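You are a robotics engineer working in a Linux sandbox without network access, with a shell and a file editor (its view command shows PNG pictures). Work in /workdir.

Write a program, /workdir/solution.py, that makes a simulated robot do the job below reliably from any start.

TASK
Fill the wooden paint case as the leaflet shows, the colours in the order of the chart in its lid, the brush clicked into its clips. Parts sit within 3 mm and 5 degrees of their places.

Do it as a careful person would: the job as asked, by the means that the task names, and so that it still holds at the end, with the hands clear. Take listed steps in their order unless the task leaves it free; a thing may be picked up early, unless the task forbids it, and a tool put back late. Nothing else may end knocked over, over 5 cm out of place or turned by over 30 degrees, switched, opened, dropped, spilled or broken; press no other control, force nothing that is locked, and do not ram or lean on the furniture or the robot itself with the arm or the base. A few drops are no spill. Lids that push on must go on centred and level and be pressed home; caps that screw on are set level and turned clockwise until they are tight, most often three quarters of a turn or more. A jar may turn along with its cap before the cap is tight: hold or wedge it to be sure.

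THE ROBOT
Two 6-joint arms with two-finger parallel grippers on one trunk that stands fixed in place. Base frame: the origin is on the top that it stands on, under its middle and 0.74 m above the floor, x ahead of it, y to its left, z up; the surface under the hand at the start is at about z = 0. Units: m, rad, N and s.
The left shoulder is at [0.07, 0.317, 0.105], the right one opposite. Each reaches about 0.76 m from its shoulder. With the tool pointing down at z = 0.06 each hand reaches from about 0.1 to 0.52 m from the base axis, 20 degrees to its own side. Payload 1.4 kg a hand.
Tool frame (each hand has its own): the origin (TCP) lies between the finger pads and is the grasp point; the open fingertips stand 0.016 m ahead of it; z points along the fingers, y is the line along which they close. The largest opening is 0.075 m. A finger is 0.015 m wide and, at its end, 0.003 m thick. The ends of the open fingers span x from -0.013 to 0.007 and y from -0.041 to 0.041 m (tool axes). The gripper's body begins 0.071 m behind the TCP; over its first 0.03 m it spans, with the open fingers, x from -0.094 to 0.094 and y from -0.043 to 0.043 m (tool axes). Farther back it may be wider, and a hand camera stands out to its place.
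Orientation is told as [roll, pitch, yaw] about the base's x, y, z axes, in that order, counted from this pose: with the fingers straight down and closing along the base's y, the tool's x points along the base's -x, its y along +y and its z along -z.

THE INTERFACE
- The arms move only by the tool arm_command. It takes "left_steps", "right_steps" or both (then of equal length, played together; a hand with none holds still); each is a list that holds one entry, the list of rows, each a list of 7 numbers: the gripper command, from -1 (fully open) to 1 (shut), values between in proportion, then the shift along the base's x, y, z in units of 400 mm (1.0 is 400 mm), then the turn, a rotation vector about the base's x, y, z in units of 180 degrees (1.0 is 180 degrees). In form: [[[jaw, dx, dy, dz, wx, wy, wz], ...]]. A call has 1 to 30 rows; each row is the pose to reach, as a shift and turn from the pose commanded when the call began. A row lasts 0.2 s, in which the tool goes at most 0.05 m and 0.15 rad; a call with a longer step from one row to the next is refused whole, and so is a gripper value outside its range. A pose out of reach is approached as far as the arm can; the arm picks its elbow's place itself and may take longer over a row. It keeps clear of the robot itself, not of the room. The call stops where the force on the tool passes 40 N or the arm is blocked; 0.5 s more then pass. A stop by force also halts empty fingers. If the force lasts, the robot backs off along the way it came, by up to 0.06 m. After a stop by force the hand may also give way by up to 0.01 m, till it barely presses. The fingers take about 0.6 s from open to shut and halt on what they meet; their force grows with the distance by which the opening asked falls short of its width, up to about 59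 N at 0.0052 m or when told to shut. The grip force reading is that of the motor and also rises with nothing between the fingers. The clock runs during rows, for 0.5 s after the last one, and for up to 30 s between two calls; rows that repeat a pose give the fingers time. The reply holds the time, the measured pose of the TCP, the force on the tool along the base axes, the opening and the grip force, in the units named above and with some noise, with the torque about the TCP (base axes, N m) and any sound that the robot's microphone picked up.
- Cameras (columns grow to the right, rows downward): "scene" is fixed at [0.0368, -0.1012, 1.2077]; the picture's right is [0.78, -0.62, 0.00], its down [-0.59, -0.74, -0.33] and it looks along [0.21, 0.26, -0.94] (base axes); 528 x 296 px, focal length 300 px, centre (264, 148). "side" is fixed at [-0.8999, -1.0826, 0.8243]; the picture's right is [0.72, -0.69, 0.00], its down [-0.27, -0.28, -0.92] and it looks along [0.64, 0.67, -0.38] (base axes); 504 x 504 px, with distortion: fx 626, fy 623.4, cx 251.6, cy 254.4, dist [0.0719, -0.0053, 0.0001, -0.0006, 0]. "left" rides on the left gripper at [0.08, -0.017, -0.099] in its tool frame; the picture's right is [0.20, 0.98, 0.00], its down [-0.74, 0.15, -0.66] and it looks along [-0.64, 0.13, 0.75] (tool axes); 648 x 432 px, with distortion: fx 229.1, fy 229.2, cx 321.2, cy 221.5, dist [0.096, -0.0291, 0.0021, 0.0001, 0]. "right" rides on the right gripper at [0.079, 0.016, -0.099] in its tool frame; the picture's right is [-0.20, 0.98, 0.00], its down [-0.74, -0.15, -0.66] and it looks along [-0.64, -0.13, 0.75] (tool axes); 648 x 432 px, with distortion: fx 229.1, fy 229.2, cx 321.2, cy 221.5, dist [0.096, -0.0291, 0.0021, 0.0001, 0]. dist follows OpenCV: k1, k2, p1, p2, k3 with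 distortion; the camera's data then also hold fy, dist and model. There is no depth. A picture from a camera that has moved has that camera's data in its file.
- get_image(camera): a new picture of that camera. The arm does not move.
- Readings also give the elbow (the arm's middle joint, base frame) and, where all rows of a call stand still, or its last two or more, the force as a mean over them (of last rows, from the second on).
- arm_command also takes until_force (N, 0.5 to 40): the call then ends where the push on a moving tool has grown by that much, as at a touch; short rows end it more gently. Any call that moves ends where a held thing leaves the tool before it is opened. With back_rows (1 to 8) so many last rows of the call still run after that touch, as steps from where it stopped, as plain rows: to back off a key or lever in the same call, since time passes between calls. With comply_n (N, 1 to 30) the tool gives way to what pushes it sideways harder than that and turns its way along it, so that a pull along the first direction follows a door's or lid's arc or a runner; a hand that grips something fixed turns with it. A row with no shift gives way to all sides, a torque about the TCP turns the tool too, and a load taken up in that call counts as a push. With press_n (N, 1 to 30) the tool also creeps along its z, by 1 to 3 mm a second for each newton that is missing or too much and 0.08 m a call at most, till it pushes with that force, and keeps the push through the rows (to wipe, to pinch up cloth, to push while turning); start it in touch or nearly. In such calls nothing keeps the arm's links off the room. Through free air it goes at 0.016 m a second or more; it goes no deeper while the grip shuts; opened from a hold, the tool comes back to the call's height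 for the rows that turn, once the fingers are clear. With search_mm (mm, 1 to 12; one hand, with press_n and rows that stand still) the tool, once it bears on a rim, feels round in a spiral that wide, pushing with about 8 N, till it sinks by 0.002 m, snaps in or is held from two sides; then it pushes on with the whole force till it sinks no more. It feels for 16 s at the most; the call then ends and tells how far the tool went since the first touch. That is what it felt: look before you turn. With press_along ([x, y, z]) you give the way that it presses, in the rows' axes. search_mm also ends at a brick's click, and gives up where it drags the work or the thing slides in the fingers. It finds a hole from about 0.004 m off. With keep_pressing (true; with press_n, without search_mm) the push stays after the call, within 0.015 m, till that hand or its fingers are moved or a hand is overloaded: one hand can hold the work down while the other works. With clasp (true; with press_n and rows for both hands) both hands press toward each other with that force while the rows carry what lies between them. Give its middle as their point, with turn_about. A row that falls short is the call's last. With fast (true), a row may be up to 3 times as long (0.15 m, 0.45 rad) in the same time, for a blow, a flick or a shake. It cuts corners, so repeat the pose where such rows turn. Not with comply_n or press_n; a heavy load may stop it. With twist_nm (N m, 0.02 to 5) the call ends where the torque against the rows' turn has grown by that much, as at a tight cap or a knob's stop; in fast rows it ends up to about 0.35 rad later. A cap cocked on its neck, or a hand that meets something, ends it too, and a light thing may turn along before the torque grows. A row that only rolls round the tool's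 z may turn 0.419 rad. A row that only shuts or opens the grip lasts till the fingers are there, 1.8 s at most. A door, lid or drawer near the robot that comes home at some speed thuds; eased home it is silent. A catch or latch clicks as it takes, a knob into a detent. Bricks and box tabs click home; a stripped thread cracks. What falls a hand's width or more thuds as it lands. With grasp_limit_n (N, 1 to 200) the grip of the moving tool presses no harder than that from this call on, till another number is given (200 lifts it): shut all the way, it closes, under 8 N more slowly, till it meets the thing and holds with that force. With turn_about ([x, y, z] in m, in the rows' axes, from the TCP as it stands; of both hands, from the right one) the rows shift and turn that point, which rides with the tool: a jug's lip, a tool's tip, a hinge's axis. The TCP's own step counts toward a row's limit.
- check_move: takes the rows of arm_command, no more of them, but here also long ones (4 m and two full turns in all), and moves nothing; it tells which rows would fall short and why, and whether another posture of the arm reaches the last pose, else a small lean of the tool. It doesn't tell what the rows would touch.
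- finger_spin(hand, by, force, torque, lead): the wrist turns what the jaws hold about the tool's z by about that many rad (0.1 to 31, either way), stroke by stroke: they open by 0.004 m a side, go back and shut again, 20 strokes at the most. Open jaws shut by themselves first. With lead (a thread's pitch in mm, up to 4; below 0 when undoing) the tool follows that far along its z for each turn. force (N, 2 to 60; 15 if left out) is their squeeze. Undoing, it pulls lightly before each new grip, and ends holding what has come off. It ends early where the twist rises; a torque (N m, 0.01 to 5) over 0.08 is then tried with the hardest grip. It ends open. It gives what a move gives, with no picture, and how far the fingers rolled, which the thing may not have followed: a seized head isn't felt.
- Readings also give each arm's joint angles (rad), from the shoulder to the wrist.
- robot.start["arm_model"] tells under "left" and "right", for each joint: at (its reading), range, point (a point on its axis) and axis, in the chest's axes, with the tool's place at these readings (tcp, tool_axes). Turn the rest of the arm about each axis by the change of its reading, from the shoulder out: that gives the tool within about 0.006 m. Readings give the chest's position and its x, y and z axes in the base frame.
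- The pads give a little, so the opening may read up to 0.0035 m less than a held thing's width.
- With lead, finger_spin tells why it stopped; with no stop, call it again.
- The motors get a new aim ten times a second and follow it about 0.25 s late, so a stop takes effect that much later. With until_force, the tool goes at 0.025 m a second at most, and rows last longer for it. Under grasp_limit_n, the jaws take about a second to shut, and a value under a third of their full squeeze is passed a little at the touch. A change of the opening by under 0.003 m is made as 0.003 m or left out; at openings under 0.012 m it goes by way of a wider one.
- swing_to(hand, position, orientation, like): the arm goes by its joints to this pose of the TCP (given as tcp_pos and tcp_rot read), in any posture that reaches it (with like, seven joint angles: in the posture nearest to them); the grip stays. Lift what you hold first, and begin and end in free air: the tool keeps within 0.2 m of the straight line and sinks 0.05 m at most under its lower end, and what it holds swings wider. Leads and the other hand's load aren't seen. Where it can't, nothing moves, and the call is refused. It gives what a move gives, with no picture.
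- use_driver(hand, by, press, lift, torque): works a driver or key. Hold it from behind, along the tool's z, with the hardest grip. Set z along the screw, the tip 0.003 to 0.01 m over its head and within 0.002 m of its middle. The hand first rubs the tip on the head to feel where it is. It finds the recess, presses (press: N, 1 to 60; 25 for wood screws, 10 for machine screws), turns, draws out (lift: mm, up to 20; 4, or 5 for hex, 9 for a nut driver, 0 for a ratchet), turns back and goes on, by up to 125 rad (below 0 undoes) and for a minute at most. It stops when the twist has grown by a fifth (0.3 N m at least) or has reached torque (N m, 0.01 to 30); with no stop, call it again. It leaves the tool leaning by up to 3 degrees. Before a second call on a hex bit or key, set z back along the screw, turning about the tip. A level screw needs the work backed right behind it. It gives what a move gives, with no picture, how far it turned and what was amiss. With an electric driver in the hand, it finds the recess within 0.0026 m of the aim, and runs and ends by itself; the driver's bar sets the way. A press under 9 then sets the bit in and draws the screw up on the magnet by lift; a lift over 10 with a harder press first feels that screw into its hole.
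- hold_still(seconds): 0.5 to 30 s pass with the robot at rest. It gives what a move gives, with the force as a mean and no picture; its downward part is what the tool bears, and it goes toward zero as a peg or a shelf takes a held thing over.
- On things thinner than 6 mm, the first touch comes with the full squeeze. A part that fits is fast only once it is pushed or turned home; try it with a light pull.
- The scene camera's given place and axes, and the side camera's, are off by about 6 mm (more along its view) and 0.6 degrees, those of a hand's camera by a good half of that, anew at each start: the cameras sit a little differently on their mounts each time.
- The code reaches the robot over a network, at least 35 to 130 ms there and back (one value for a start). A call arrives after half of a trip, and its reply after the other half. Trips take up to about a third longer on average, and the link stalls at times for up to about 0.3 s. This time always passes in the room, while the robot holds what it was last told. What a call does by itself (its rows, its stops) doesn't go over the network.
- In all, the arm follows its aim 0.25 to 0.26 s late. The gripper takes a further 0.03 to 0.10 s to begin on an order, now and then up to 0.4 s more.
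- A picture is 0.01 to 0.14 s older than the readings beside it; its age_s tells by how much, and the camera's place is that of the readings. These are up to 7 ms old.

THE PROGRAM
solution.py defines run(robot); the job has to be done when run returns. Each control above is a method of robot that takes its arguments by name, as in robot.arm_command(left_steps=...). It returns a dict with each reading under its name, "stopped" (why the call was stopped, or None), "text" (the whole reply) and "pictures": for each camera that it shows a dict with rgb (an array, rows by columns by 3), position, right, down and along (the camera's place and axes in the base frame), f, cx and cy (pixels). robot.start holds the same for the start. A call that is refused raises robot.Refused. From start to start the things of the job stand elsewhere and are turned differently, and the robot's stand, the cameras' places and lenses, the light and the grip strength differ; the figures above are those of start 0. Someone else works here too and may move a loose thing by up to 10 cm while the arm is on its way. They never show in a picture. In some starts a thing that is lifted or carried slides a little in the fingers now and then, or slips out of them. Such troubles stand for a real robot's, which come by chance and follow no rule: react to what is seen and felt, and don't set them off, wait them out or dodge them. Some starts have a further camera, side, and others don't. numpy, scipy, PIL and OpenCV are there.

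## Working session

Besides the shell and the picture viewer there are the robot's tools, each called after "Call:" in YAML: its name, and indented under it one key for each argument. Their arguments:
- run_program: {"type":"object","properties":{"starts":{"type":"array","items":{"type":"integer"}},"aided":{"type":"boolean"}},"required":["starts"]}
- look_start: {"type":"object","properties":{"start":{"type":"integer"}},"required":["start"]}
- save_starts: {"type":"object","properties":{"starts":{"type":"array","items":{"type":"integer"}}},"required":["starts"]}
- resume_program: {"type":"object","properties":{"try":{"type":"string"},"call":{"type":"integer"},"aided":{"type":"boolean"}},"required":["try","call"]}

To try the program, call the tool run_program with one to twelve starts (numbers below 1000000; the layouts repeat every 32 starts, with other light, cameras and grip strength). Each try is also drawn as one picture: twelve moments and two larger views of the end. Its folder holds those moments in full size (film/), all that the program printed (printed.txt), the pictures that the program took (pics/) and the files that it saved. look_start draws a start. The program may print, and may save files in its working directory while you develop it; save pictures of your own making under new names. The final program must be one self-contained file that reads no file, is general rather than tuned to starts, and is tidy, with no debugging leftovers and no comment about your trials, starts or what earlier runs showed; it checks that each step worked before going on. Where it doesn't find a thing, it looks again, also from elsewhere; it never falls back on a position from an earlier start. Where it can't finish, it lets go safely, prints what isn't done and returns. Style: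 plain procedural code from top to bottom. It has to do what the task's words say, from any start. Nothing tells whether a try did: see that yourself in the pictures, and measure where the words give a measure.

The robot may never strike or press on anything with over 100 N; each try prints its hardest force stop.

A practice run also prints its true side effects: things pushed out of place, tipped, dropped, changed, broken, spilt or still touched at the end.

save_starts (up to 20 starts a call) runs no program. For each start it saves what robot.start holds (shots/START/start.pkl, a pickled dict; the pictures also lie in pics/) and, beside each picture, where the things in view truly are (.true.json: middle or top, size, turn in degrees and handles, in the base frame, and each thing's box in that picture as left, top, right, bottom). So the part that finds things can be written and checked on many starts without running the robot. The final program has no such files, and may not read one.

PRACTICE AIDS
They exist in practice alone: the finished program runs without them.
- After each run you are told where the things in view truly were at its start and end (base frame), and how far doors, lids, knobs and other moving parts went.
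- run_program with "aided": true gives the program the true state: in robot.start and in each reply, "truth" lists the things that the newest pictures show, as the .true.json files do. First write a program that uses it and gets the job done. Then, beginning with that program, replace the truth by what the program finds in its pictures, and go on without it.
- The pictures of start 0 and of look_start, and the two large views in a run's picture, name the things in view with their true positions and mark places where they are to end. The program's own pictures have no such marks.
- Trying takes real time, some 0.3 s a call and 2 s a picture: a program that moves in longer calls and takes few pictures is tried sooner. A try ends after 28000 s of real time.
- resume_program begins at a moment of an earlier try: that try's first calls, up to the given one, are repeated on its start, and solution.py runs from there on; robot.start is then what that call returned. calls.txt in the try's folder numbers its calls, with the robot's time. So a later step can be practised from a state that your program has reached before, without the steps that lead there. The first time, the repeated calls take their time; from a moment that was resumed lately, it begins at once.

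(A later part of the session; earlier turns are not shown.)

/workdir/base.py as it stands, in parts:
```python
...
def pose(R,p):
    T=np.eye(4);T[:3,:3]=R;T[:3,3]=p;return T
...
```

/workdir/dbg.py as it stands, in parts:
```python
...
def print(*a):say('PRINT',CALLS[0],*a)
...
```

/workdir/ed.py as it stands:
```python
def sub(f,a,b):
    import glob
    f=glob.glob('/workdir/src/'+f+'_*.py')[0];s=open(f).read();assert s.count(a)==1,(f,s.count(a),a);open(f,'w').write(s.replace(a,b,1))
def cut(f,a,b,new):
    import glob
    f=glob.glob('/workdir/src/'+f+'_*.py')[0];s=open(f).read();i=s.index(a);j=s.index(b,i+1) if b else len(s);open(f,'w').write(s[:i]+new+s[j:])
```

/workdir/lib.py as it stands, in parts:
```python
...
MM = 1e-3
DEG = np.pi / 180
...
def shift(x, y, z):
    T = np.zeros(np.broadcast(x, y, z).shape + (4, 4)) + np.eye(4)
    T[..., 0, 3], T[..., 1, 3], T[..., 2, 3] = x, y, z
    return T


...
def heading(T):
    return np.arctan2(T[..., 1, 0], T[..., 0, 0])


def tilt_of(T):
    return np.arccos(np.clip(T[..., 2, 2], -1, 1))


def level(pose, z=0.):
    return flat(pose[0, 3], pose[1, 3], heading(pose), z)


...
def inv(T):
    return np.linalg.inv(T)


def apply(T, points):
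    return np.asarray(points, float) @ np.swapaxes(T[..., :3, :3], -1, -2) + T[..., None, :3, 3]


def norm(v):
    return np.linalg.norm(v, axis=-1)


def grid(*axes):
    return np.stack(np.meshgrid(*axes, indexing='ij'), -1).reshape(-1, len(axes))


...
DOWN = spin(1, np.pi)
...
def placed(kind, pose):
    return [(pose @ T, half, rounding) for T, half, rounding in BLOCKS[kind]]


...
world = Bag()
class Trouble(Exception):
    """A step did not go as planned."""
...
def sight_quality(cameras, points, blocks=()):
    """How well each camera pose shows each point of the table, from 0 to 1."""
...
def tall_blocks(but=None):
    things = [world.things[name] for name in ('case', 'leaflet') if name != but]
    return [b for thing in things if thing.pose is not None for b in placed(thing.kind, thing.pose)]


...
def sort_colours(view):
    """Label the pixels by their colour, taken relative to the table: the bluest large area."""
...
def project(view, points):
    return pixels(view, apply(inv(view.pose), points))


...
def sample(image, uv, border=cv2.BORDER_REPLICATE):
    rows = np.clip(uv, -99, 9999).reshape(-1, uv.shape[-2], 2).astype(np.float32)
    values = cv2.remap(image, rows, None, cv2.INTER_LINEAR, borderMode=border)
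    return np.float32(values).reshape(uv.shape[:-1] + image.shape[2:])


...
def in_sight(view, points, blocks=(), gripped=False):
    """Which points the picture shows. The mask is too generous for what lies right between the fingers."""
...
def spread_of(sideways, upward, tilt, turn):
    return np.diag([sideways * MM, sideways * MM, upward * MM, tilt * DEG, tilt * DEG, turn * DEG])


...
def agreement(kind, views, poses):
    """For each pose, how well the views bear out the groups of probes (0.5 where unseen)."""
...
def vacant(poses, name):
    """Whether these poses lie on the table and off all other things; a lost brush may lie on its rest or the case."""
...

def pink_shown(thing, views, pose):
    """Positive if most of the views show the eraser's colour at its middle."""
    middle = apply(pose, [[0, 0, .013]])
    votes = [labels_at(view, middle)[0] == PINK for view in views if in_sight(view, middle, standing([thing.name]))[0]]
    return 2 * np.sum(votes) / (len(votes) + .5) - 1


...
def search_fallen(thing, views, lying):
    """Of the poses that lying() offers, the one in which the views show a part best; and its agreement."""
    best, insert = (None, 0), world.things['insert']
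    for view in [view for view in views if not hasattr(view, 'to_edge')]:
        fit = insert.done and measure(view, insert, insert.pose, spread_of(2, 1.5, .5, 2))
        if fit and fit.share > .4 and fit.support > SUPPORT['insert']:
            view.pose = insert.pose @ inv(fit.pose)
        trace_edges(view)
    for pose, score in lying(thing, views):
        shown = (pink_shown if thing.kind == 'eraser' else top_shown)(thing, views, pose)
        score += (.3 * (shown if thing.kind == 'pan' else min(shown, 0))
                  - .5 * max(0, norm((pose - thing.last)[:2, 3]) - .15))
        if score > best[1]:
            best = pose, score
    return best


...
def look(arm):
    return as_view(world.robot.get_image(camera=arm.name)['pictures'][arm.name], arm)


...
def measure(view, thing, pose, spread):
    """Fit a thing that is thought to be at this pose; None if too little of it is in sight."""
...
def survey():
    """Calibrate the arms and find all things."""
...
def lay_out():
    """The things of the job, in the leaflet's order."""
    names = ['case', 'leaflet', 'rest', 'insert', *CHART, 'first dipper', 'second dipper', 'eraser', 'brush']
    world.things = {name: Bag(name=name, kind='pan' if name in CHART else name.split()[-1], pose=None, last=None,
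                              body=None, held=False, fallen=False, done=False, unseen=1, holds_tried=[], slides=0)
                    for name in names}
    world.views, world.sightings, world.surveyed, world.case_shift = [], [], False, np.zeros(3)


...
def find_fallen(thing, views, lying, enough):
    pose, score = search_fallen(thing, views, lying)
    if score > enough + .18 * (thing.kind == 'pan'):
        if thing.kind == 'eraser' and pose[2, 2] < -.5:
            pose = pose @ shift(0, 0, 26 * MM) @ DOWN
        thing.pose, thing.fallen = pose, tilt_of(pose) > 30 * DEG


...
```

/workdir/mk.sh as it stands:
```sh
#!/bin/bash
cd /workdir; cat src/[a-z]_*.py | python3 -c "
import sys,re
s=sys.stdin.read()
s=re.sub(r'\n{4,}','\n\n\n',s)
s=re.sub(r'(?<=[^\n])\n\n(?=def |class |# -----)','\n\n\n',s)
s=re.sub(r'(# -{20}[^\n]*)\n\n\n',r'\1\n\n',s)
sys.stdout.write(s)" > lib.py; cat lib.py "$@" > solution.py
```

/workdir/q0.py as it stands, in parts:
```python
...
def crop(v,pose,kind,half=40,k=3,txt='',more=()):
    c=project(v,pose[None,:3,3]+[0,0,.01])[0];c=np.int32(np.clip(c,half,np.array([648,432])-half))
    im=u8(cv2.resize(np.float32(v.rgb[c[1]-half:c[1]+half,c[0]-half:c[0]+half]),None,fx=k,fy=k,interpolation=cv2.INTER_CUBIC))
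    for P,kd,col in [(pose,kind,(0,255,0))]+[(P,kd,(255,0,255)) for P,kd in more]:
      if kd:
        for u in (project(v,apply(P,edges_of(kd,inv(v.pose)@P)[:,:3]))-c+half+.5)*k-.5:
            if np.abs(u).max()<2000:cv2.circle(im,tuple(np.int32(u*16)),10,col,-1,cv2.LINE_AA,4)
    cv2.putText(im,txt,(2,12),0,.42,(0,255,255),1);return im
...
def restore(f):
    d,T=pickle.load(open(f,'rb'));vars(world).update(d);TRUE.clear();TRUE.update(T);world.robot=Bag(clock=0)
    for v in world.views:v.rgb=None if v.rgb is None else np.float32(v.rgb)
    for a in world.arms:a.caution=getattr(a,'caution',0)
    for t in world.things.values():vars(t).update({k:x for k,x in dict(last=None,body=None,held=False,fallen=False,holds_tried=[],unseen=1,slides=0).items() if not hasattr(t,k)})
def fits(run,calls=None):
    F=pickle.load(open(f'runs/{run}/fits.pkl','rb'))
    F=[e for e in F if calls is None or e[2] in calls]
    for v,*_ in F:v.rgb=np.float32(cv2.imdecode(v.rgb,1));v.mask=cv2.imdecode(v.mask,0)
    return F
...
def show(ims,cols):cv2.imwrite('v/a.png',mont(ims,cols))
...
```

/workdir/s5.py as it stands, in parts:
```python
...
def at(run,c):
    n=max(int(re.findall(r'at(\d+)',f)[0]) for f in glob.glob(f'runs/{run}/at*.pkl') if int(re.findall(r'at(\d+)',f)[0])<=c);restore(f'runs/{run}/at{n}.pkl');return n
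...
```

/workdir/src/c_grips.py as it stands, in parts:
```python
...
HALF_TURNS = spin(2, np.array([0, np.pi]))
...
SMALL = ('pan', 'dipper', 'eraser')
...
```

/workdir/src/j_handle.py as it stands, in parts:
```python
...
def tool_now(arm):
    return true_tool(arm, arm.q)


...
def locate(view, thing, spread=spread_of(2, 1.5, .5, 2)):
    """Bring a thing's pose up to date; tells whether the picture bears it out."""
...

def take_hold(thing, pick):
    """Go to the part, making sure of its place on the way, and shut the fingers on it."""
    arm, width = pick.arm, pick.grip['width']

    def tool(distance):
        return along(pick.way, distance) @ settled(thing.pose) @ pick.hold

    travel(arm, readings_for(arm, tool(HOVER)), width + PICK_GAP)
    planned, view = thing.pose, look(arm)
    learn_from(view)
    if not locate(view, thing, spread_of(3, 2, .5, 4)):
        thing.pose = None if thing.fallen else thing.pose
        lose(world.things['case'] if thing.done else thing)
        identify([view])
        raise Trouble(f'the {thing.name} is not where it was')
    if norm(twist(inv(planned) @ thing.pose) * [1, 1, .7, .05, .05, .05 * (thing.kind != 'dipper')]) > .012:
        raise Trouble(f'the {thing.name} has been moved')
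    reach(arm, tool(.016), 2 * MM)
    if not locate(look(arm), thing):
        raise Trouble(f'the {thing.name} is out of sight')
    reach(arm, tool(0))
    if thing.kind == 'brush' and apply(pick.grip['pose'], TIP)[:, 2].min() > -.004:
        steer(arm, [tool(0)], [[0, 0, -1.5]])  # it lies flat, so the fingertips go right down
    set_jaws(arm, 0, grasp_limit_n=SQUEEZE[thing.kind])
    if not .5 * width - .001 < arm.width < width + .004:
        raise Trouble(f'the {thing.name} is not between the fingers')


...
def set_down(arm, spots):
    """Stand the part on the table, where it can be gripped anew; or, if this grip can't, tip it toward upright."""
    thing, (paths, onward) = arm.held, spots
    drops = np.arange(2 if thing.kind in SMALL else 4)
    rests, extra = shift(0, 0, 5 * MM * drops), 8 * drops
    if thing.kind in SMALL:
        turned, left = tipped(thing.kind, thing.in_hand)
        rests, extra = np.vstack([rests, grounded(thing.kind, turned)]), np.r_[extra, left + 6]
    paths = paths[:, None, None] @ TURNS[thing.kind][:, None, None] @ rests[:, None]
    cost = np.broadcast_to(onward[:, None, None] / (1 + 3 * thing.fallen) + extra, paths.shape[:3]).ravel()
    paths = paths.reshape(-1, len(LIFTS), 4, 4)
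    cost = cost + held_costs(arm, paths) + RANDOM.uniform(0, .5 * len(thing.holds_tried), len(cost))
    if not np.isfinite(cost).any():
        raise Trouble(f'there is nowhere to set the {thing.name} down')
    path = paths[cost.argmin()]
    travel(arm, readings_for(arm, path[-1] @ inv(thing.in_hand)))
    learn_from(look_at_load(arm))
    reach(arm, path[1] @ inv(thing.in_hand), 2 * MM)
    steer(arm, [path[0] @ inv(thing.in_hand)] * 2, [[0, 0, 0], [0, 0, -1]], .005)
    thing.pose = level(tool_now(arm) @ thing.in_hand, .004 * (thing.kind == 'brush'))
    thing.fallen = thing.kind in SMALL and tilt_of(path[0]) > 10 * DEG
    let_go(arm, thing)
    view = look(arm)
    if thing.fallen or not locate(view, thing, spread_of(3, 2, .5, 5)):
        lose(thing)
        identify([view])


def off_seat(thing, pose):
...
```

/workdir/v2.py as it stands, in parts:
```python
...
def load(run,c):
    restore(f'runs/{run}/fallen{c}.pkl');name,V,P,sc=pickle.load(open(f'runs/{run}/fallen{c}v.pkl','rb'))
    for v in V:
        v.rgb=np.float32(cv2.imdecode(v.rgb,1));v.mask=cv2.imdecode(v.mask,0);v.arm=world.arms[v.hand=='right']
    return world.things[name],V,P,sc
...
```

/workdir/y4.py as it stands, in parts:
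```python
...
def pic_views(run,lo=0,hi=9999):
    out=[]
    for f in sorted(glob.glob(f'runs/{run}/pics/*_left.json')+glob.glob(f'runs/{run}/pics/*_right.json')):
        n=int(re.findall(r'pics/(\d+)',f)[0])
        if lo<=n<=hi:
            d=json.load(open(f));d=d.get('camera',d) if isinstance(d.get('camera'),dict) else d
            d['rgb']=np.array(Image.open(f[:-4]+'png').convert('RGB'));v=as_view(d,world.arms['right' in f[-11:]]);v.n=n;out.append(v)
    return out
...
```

```bash
cd /workdir; cat > z3.py <<'E'
from ed import *
sub('g','''def pink_shown(thing, views, pose):''','''def slab_shown(view, pose):
    """Whether a close view of a pan shows the fine shadow that its slab of paint has at either end."""
    points = apply(pose @ HALF_TURNS, grid(np.arange(13.75, 17.3, .25), np.linspace(-8, 8, 25), [15.4])[:, [1, 0, 2]] * MM)
    shade = np.log(sample(view.rgb, project(view, points)).mean(2) + 8).reshape(2, -1, 25).mean(2)
    return (shade[:, :-6] + shade[:, 6:] - 2 * shade[:, 3:-3]).max() > .017


def pink_shown(thing, views, pose):''')
sub('g','''    points = apply(pose @ HALF_TURNS, grid(np.arange(13.75, 17.3, .25), np.linspace(-8, 8, 25), [15.4])[:, [1, 0, 2]] * MM)
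    shade = np.log(sample(view.rgb, project(view, points)).mean(2) + 8).reshape(2, -1, 25).mean(2)
''','''    points = apply(pose @ HALF_TURNS, grid(np.linspace(-8, 8, 25), np.arange(13.75, 17.3, .25), [15.4]) * MM)
    shade = np.log(sample(view.rgb, project(view, points)).mean(2) + 8).reshape(2, 25, -1).mean(1)
''')
sub('g','''                  - .5 * max(0, norm((pose - thing.last)[:2, 3]) - .15))
''','''                  - .5 * max(0, norm((pose - thing.last)[:2, 3]) - .15))
        if thing.name == 'white':
            score += .03 * pose[:3, 2] @ thing.last[:3, 2]  # its top looks like its bottom, so go by how it was held
''')
sub('j','''def take_hold(thing, pick):''','''def check_way_up(view, pan):
    """Only a close look tells which way up the white pan has landed."""
    flipped = pan.pose @ shift(0, 0, 15.3 * MM) @ DOWN
    upright = min(pan.pose, flipped, key=tilt_of)
    if tilt_of(upright) < 20 * DEG and slab_shown(view, upright) == (upright is flipped):
        pan.pose, pan.fallen = flipped, upright is not flipped
        raise Trouble('the white pan lies the other way up')


def take_hold(thing, pick):''')
sub('j','''    if not locate(look(arm), thing):
        raise Trouble(f'the {thing.name} is out of sight')
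''','''    view = look(arm)
    if not locate(view, thing):
        raise Trouble(f'the {thing.name} is out of sight')
    if thing.name == 'white' and thing.dropped:
        check_way_up(view, thing)
''')
sub('j','''    thing.pose = level(tool_now(arm) @ thing.in_hand, .004 * (thing.kind == 'brush'))
    thing.fallen = thing.kind in SMALL and tilt_of(path[0]) > 10 * DEG
''','''    pose, thing.fallen = tool_now(arm) @ thing.in_hand, thing.kind in SMALL and tilt_of(path[0]) > 10 * DEG
    thing.pose = pose if thing.fallen else level(pose, .004 * (thing.kind == 'brush'))
''')
sub('z','''        thing.pose, thing.fallen = pose, tilt_of(pose) > 30 * DEG
''','''        thing.pose, thing.fallen, thing.dropped = pose, tilt_of(pose) > 30 * DEG, True
''')
sub('z','''pose=None, last=None,
                              body=None, held=False, fallen=False, done=False, unseen=1, holds_tried=[], slides=0)
                    for name in names}''','''pose=None, last=None,
                              body=None, held=False, dropped=False, fallen=False, done=False, unseen=1,
                              holds_tried=[], slides=0) for name in names}''')
E
python3 z3.py; sed -i 's/unseen=1,slides=0/unseen=1,slides=0,dropped=False/' q0.py; ./mk.sh; cat > z8.py <<'E'
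from s5 import *
D=pickle.load(open('white.pkl','rb'))
neg=lambda x:(x[3] and x[2]!='white') or (x[0]=='24_262' and x[1] in(548,550))
print('pos',np.mean([slab_shown(x[6],x[7]) for x in D if not neg(x)]),'neg',[bool(slab_shown(x[6],x[7])) for x in D if neg(x)])
print([(x[0],x[1],round(x[4],2)) for x in D if not neg(x) and not slab_shown(x[6],x[7])])
E
python3 z8.py | sed 's/np.float64//g'; echo; grep -E "second dipper|SEEK|found|PRINT|SLIDE|slid |better|FALLEN" runs/024_start281/log.txt | cut -c1-170 | head -40; head -3 runs/024_start281/log.txt | cut -c1-200; echo; grep -E "blue|teal|SEEK|found|PRINT|SLIDE|slid |better|FALLEN|missing" runs/024_start282/log.txt | cut -c1-150 | head -40
```

```text
pos 0.9105691056910569 neg [False, False, False, False, False, False, False]
[('20_42', 500, 0.18), ('20_44', 498, 0.18), ('20_44', 502, 0.16), ('20_47', 543, 0.18), ('20_49', 435, 0.17), ('22_64', 534, 0.17), ('22_71', 528, 0.19), ('22_71', 530, 0.17), ('22_78', 548, 0.18), ('22_78', 550, 0.16), ('24_281', 532, 0.17)]

  views 28 missing ['second dipper'] clock 279.0 calls 80 cpu 59 MB 196
PRINT 297 the teal is not between the fingers
   SEEK second dipper 598
   found False
   better case pose False 0.2s
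PRINT 618 the second dipper cannot be found
   SEEK second dipper 619
   found False
   better case pose False 0.2s
PRINT 639 the second dipper cannot be found
   SEEK second dipper 640
   found True
second dipper call 645 ('left', 3.2, 'w', 40, 'lean', 32, '', '') 1.5s
   c648 loc second dipper (0.86, 1.0) [-3.2 0.4 -0.1 -0.0 -0.1 -0.0] 
   c650 loc second dipper (0.67, 1.0) [1.3 -0.5 -0.4 -0.1 -0.0 0.0] 
   c666 IN second dipper [0.4 -0.2 0.4] ok
   c670 seat second dipper True n1  0.83/1.00 [-0.2 0.8 -0.2 -0.8 -0.2] 0.83/1.00 [-0.2 0.9 -0.4 -0.7 -0.2] 
   c759 seat second dipper True n1  0.89/1.00 [-0.3 -0.0 -0.2 -0.3 -0.2] 0.89/1.00 [-1.1 -0.8 0.2 -1.8 0.7] 
PRINT 760 The case is filled.
  err median 0.6 bad []
  views 28 missing ['second dipper'] clock 279.0 calls 80 cpu 59 MB 196
insert call 80 ('right', 0.3, 'w', 16, 'lean', -8, '', '') 0.2s

  views 28 missing ['blue'] clock 278.5 calls 81 cpu 53 MB 195
   SEEK blue 230
   found False
   better case pose False 0.5s
PRINT 250 the blue cannot be found
   SEEK blue 251
   found False
   better case pose False 0.5s
PRINT 276 the blue cannot be found
   SEEK blue 277
   found True
blue call 287 ('left', 1.7, 'w', 36, 'lean', -16, '', '') 0.1s
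   c290 loc blue (0.99, 1.0) [-0.1 0.1 0.2 0.2 0.3 0.4] 
   c292 loc blue (0.94, 1.0) [-0.3 0.4 -0.1 0.2 -0.0 -0.0] 
   c304 loc blue (0.99, 1.0) [0.5 0.8 -0.1 0.2 -0.1 -0.2] 
   c304 DOWN blue False true [0.424, 0.472, 0.008] tilt 0 in case frame [-34.4 -230.0 8.0]
blue call 304 ('left', 1.4, 'w', 36, 'lean', 0, '', '') 0.2s
   c306 loc blue (1.0, 1.0) [0.2 0.0 -0.0 0.1 -0.7 0.0] 
   c309 loc blue (0.99, 1.0) [0.6 0.3 0.3 0.1 -0.5 0.1] 
   c322 IN blue [1.1 -0.6 0.4] ok
   c326 seat blue True n1  0.98/0.77 [-0.3 0.2 -0.1 -0.1 0.1] 0.98/0.77 [-0.6 0.1 -0.4 -0.3 0.4] TRUE [-0.2 0.3 -1.5]
teal call 326 ('left', 8.9, 'w', 41, 'lean', -36, '', 'via spot') 2.6s
   c328 loc teal (0.53, 0.56) FAILED 
   LOST teal (0.53, 0.56)
PRINT 328 the teal is not where it was
teal call 330 ('left', 1.1, 'w', 36, 'lean', 0, '', '') 0.2s
   c332 loc teal (0.99, 1.0) [-0.0 -0.2 0.1 -0.2 0.6 0.0] 
   c334 loc teal (1.0, 1.0) [-0.3 0.1 0.2 0.0 0.5 0.1] 
   c350 IN teal [1.0 -0.5 0.4] ok
   c354 seat teal True n1  1.00/0.85 [-0.3 -0.1 -0.3 0.1 0.2] 1.00/0.85 [-0.9 -0.3 -1.0 -0.5 0.9] TRUE [-0.7 -0.2 -1.5]
PRINT 476 no free way for the left arm
PRINT 477 no free way for the left arm
   c685 seat blue True n1  0.94/0.75 [0.2 0.4 0.4 0.6 0.4] 0.94/0.75 [0.4 0.9 1.3 3.4 1.3] TRUE [-0.2 0.3 -1.5]
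   c685 seat teal True n1  1.00/0.72 [0.1 -0.4 -0.1 -0.2 -0.3] 0.99/0.72 [-0.3 -0.1 4.2 7.7 -1.1] TRUE [-0.7 -0.2 -1.5]
PRINT 687 The case is filled.
  views 60 missing [] clock 1442.9 calls 687 cpu 135 MB 210
```

```bash
cd /workdir; cat ends.py | head -20; python3 ends.py 024 256 257 259 260 261 262 263 265 281 282 2>&1 | tail -3; python3 - <<'E'
from s5 import *
at('024_start281',650);print({n:(t.pose[:2,3].round(3).tolist(),round(heading(t.pose)/DEG)) for n,t in world.things.items() if t.kind in('dipper','leaflet','case')},world.table_reach.round(2).tolist())
E
```

```text
from s5 import *
import sys
run=sys.argv[1];ims=[]
for s in sys.argv[2:]:
    restore(f'runs/{run}_start{s}/end.pkl');c=world.things['case'].pose
    F=pickle.load(open(f'runs/{run}_start{s}/fits.pkl','rb'))[-3:]
    pts=apply(c,grid([-155,155],[-85,85],[0,30])*MM)
    def q(e):
        v=e[0];uv=project(v,pts);ray=v.pose[:3,3]-c[:3,3];m=cv2.imdecode(v.mask,0)
        return (sample(m,project(v,apply(c,grid(np.linspace(-140,140,12),np.linspace(-65,65,5),[20])*MM)),cv2.BORDER_CONSTANT)>0).mean()*3+ray[2]/norm(ray)-norm(ray)
    v=max(F,key=q)[0];rgb=cv2.imdecode(v.rgb,1)
    X,Y=np.meshgrid(np.arange(-160,160,.66),np.arange(90,-90,-.66));P=apply(c,np.c_[X.ravel(),Y.ravel(),0*X.ravel()+24]*MM)
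    uv=project(v,P).reshape(*X.shape,2).astype(np.float32);im=u8(np.float32(cv2.remap(rgb,uv,None,cv2.INTER_CUBIC)))
    cv2.putText(im,str(s),(5,20),0,.7,(0,0,255),2);ims.append(im)
show(ims,3)Traceback (most recent call last):
  File "<stdin>", line 2, in <module>
TypeError: 'NoneType' object is not subscriptable
```

View /workdir/v/a.png

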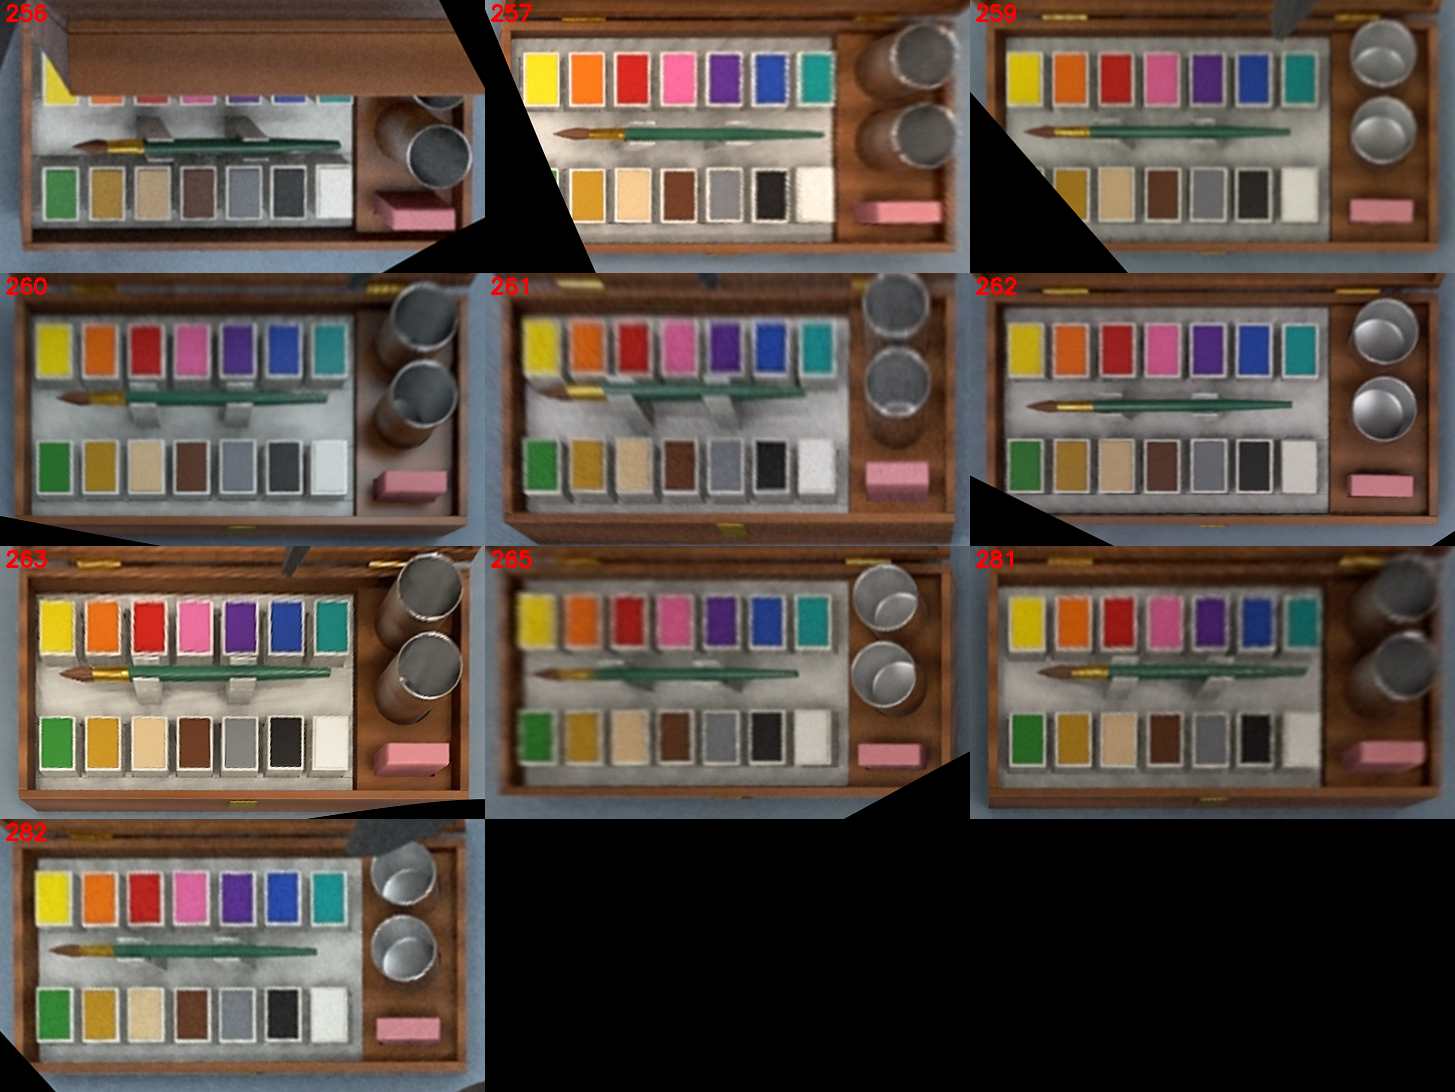

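```bash
cd /workdir; cat y4.py | head -24; cat > z9.py <<'E'
from s5 import *
from y4 import pic_views
run='024_start281'
restore(f'runs/{run}/end.pkl');F=fits(run,(648,));v,tag,c,L=F[0];P=level(v.pose@[x for x in L if x[0]=='second dipper'][-1][3]);print(P[:2,3])
at(run,598);print({n:(t.pose[:2,3].round(3).tolist(),round(heading(t.pose)/DEG)) for n,t in world.things.items() if t.kind in('leaflet','case') and t.pose is not None},world.table_reach.round(2).tolist(),vacant(P[None],'second dipper'))
restore(f'runs/{run}/survey.pkl');S=world.views;at(run,598)
for v in S:sort_colours(v) if v.labels is None else 0
V=S+pic_views(run,598,645);ims=[]
for k,v in enumerate(V):
    q=sight_quality(v.pose[None],P[None,:3,3]+[0,0,.03],tall_blocks())[0,0]
    if q>.05:
        f=measure(v,world.things['second dipper'],P,spread_of(4,1.5,.5,4));a=agreement('dipper',[v],P[None])[0]
        print(k,k>=len(S),'q %.2f agree %.2f'%(q,a),f and round(f.support,2));ims.append(crop(v,P,None,30,3,str(k)))
print(agreement('dipper',S,P[None]));show(ims[:12],6)
E
python3 z9.py 2>&1 | tail -22
```

```text
from s5 import *
from PIL import Image
def pic_views(run,lo=0,hi=9999):
    out=[]
    for f in sorted(glob.glob(f'runs/{run}/pics/*_left.json')+glob.glob(f'runs/{run}/pics/*_right.json')):
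        n=int(re.findall(r'pics/(\d+)',f)[0])
        if lo<=n<=hi:
            d=json.load(open(f));d=d.get('camera',d) if isinstance(d.get('camera'),dict) else d
            d['rgb']=np.array(Image.open(f[:-4]+'png').convert('RGB'));v=as_view(d,world.arms['right' in f[-11:]]);v.n=n;out.append(v)
    return out
if __name__=='__main__':
    run='022_start120';at(run,682)
    for a in world.arms:a.width=.075
    V=pic_views(run,655,845);print(len(V))
    P=flat(.720,.172,0);ims=[]
    for v in V:
        p=apply(inv(v.pose),P[None,:3,3])[0];uv=project(v,P[None,:3,3])[0]
        if p[2]>.03 and 20<uv[0]<628 and 20<uv[1]<400 and in_sight(v,P[None,:3,3]+[0,0,.03],placed('case',world.things['case'].pose))[0]:ims.append((norm(p),v))
    ims.sort(key=lambda x:x[0]);print([(round(d,2),v.n) for d,v in ims][:12])
    show([crop(v,P,'dipper',70,2,f'{v.n} {d:.2f}') for d,v in ims[:8]],4)
[0.4 0.2]
{'case': ([0.265, 0.068], -87), 'leaflet': ([0.475, 0.36], 4)} [0.93, 0.96, 0.98, 0.98, 0.96, 0.93, 0.88, 0.82, 0.74, 0.8, 0.87, 0.94, 0.99] [ True]
19 False q 1.00 agree 0.44 0.11
[0.4]
```

```bash
cd /workdir; cat >> z9.py <<'E'
print(P[:2,3].round(3).tolist(),[v.n for v in V[len(S):]])
ims=[]
for k,v in enumerate(V):
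    p=apply(inv(v.pose),P[None,:3,3])[0];uv=project(v,P[None,:3,3]+[0,0,.03])[0]
    if p[2]>.03 and 20<uv[0]<628 and 20<uv[1]<400 and in_sight(v,P[None,:3,3]+[0,0,.034],placed('case',world.things['case'].pose))[0]:
        a=agreement('dipper',[v],P[None])[0];f=measure(v,world.things['second dipper'],P,spread_of(4,1.5,.5,4))
        ims.append((norm(p),crop(v,P,'dipper',50,2,'%d d%.2f a%.2f s%.2f'%(getattr(v,'n',k),norm(p),a,f.support if f else 0))))
ims.sort(key=lambda x:x[0]);show([x[1] for x in ims[:12]],6)
E
python3 z9.py 2>&1 | tail -1
```

```text
[0.427, 0.159] [601, 603, 607, 618, 622, 626, 628, 634, 637, 641, 645]
```

View /workdir/v/a.png

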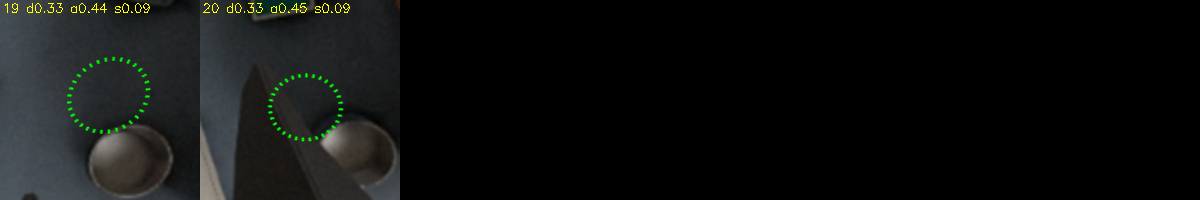

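```bash
cd /workdir && ./mk.sh && awk 'length>120' lib.py | head; wc -l solution.py; ls runs | tail -15
```

```text
2385 solution.py
023_start152
023_start184
023_start216
024_start256
024_start257
024_start258
024_start259
024_start260
024_start261
024_start262
024_start263
024_start265
024_start280
024_start281
024_start282
```

```bash
cd /workdir && ./mk.sh dbg.py && mkdir -p /tmp/fk && cp solution.py fake.py /tmp/fk/ && cd /tmp/fk && ls && (time timeout 560 python3 fake.py 19 > out.txt 2>&1); tail -5 out.txt; grep -c CRASH log.txt; grep -E 'PRINT|CRASH|CAP' log.txt | uniq | head -20
```

```text
at104.pkl
at128.pkl
at149.pkl
at177.pkl
at199.pkl
at223.pkl
at252.pkl
at272.pkl
at292.pkl
at314.pkl
at336.pkl
at355.pkl
at375.pkl
at398.pkl
at420.pkl
at445.pkl
at468.pkl
at490.pkl
at511.pkl
at535.pkl
at557.pkl
at576.pkl
at603.pkl
at79.pkl
end.pkl
fake.py
fits.pkl
joints.pkl
log.txt
shots
solution.py
survey.pkl
183.7443687915802
0
PRINT 103 the case cannot be found
PRINT 127 the case cannot be found
PRINT 148 the case cannot be found
PRINT 176 the case cannot be found
PRINT 198 the case cannot be found
PRINT 222 the case cannot be found
PRINT 251 the case cannot be found
PRINT 271 the case cannot be found
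PRINT 291 the case cannot be found
PRINT 313 the case cannot be found
PRINT 335 the case cannot be found
PRINT 354 the case cannot be found
PRINT 374 the case cannot be found
PRINT 397 the case cannot be found
PRINT 419 the case cannot be found
PRINT 444 the case cannot be found
PRINT 467 the case cannot be found
PRINT 489 the case cannot be found
PRINT 510 the case cannot be found
PRINT 534 the case cannot be found
real	3m4.171s
user	4m8.967s
sys	0m14.450s
```

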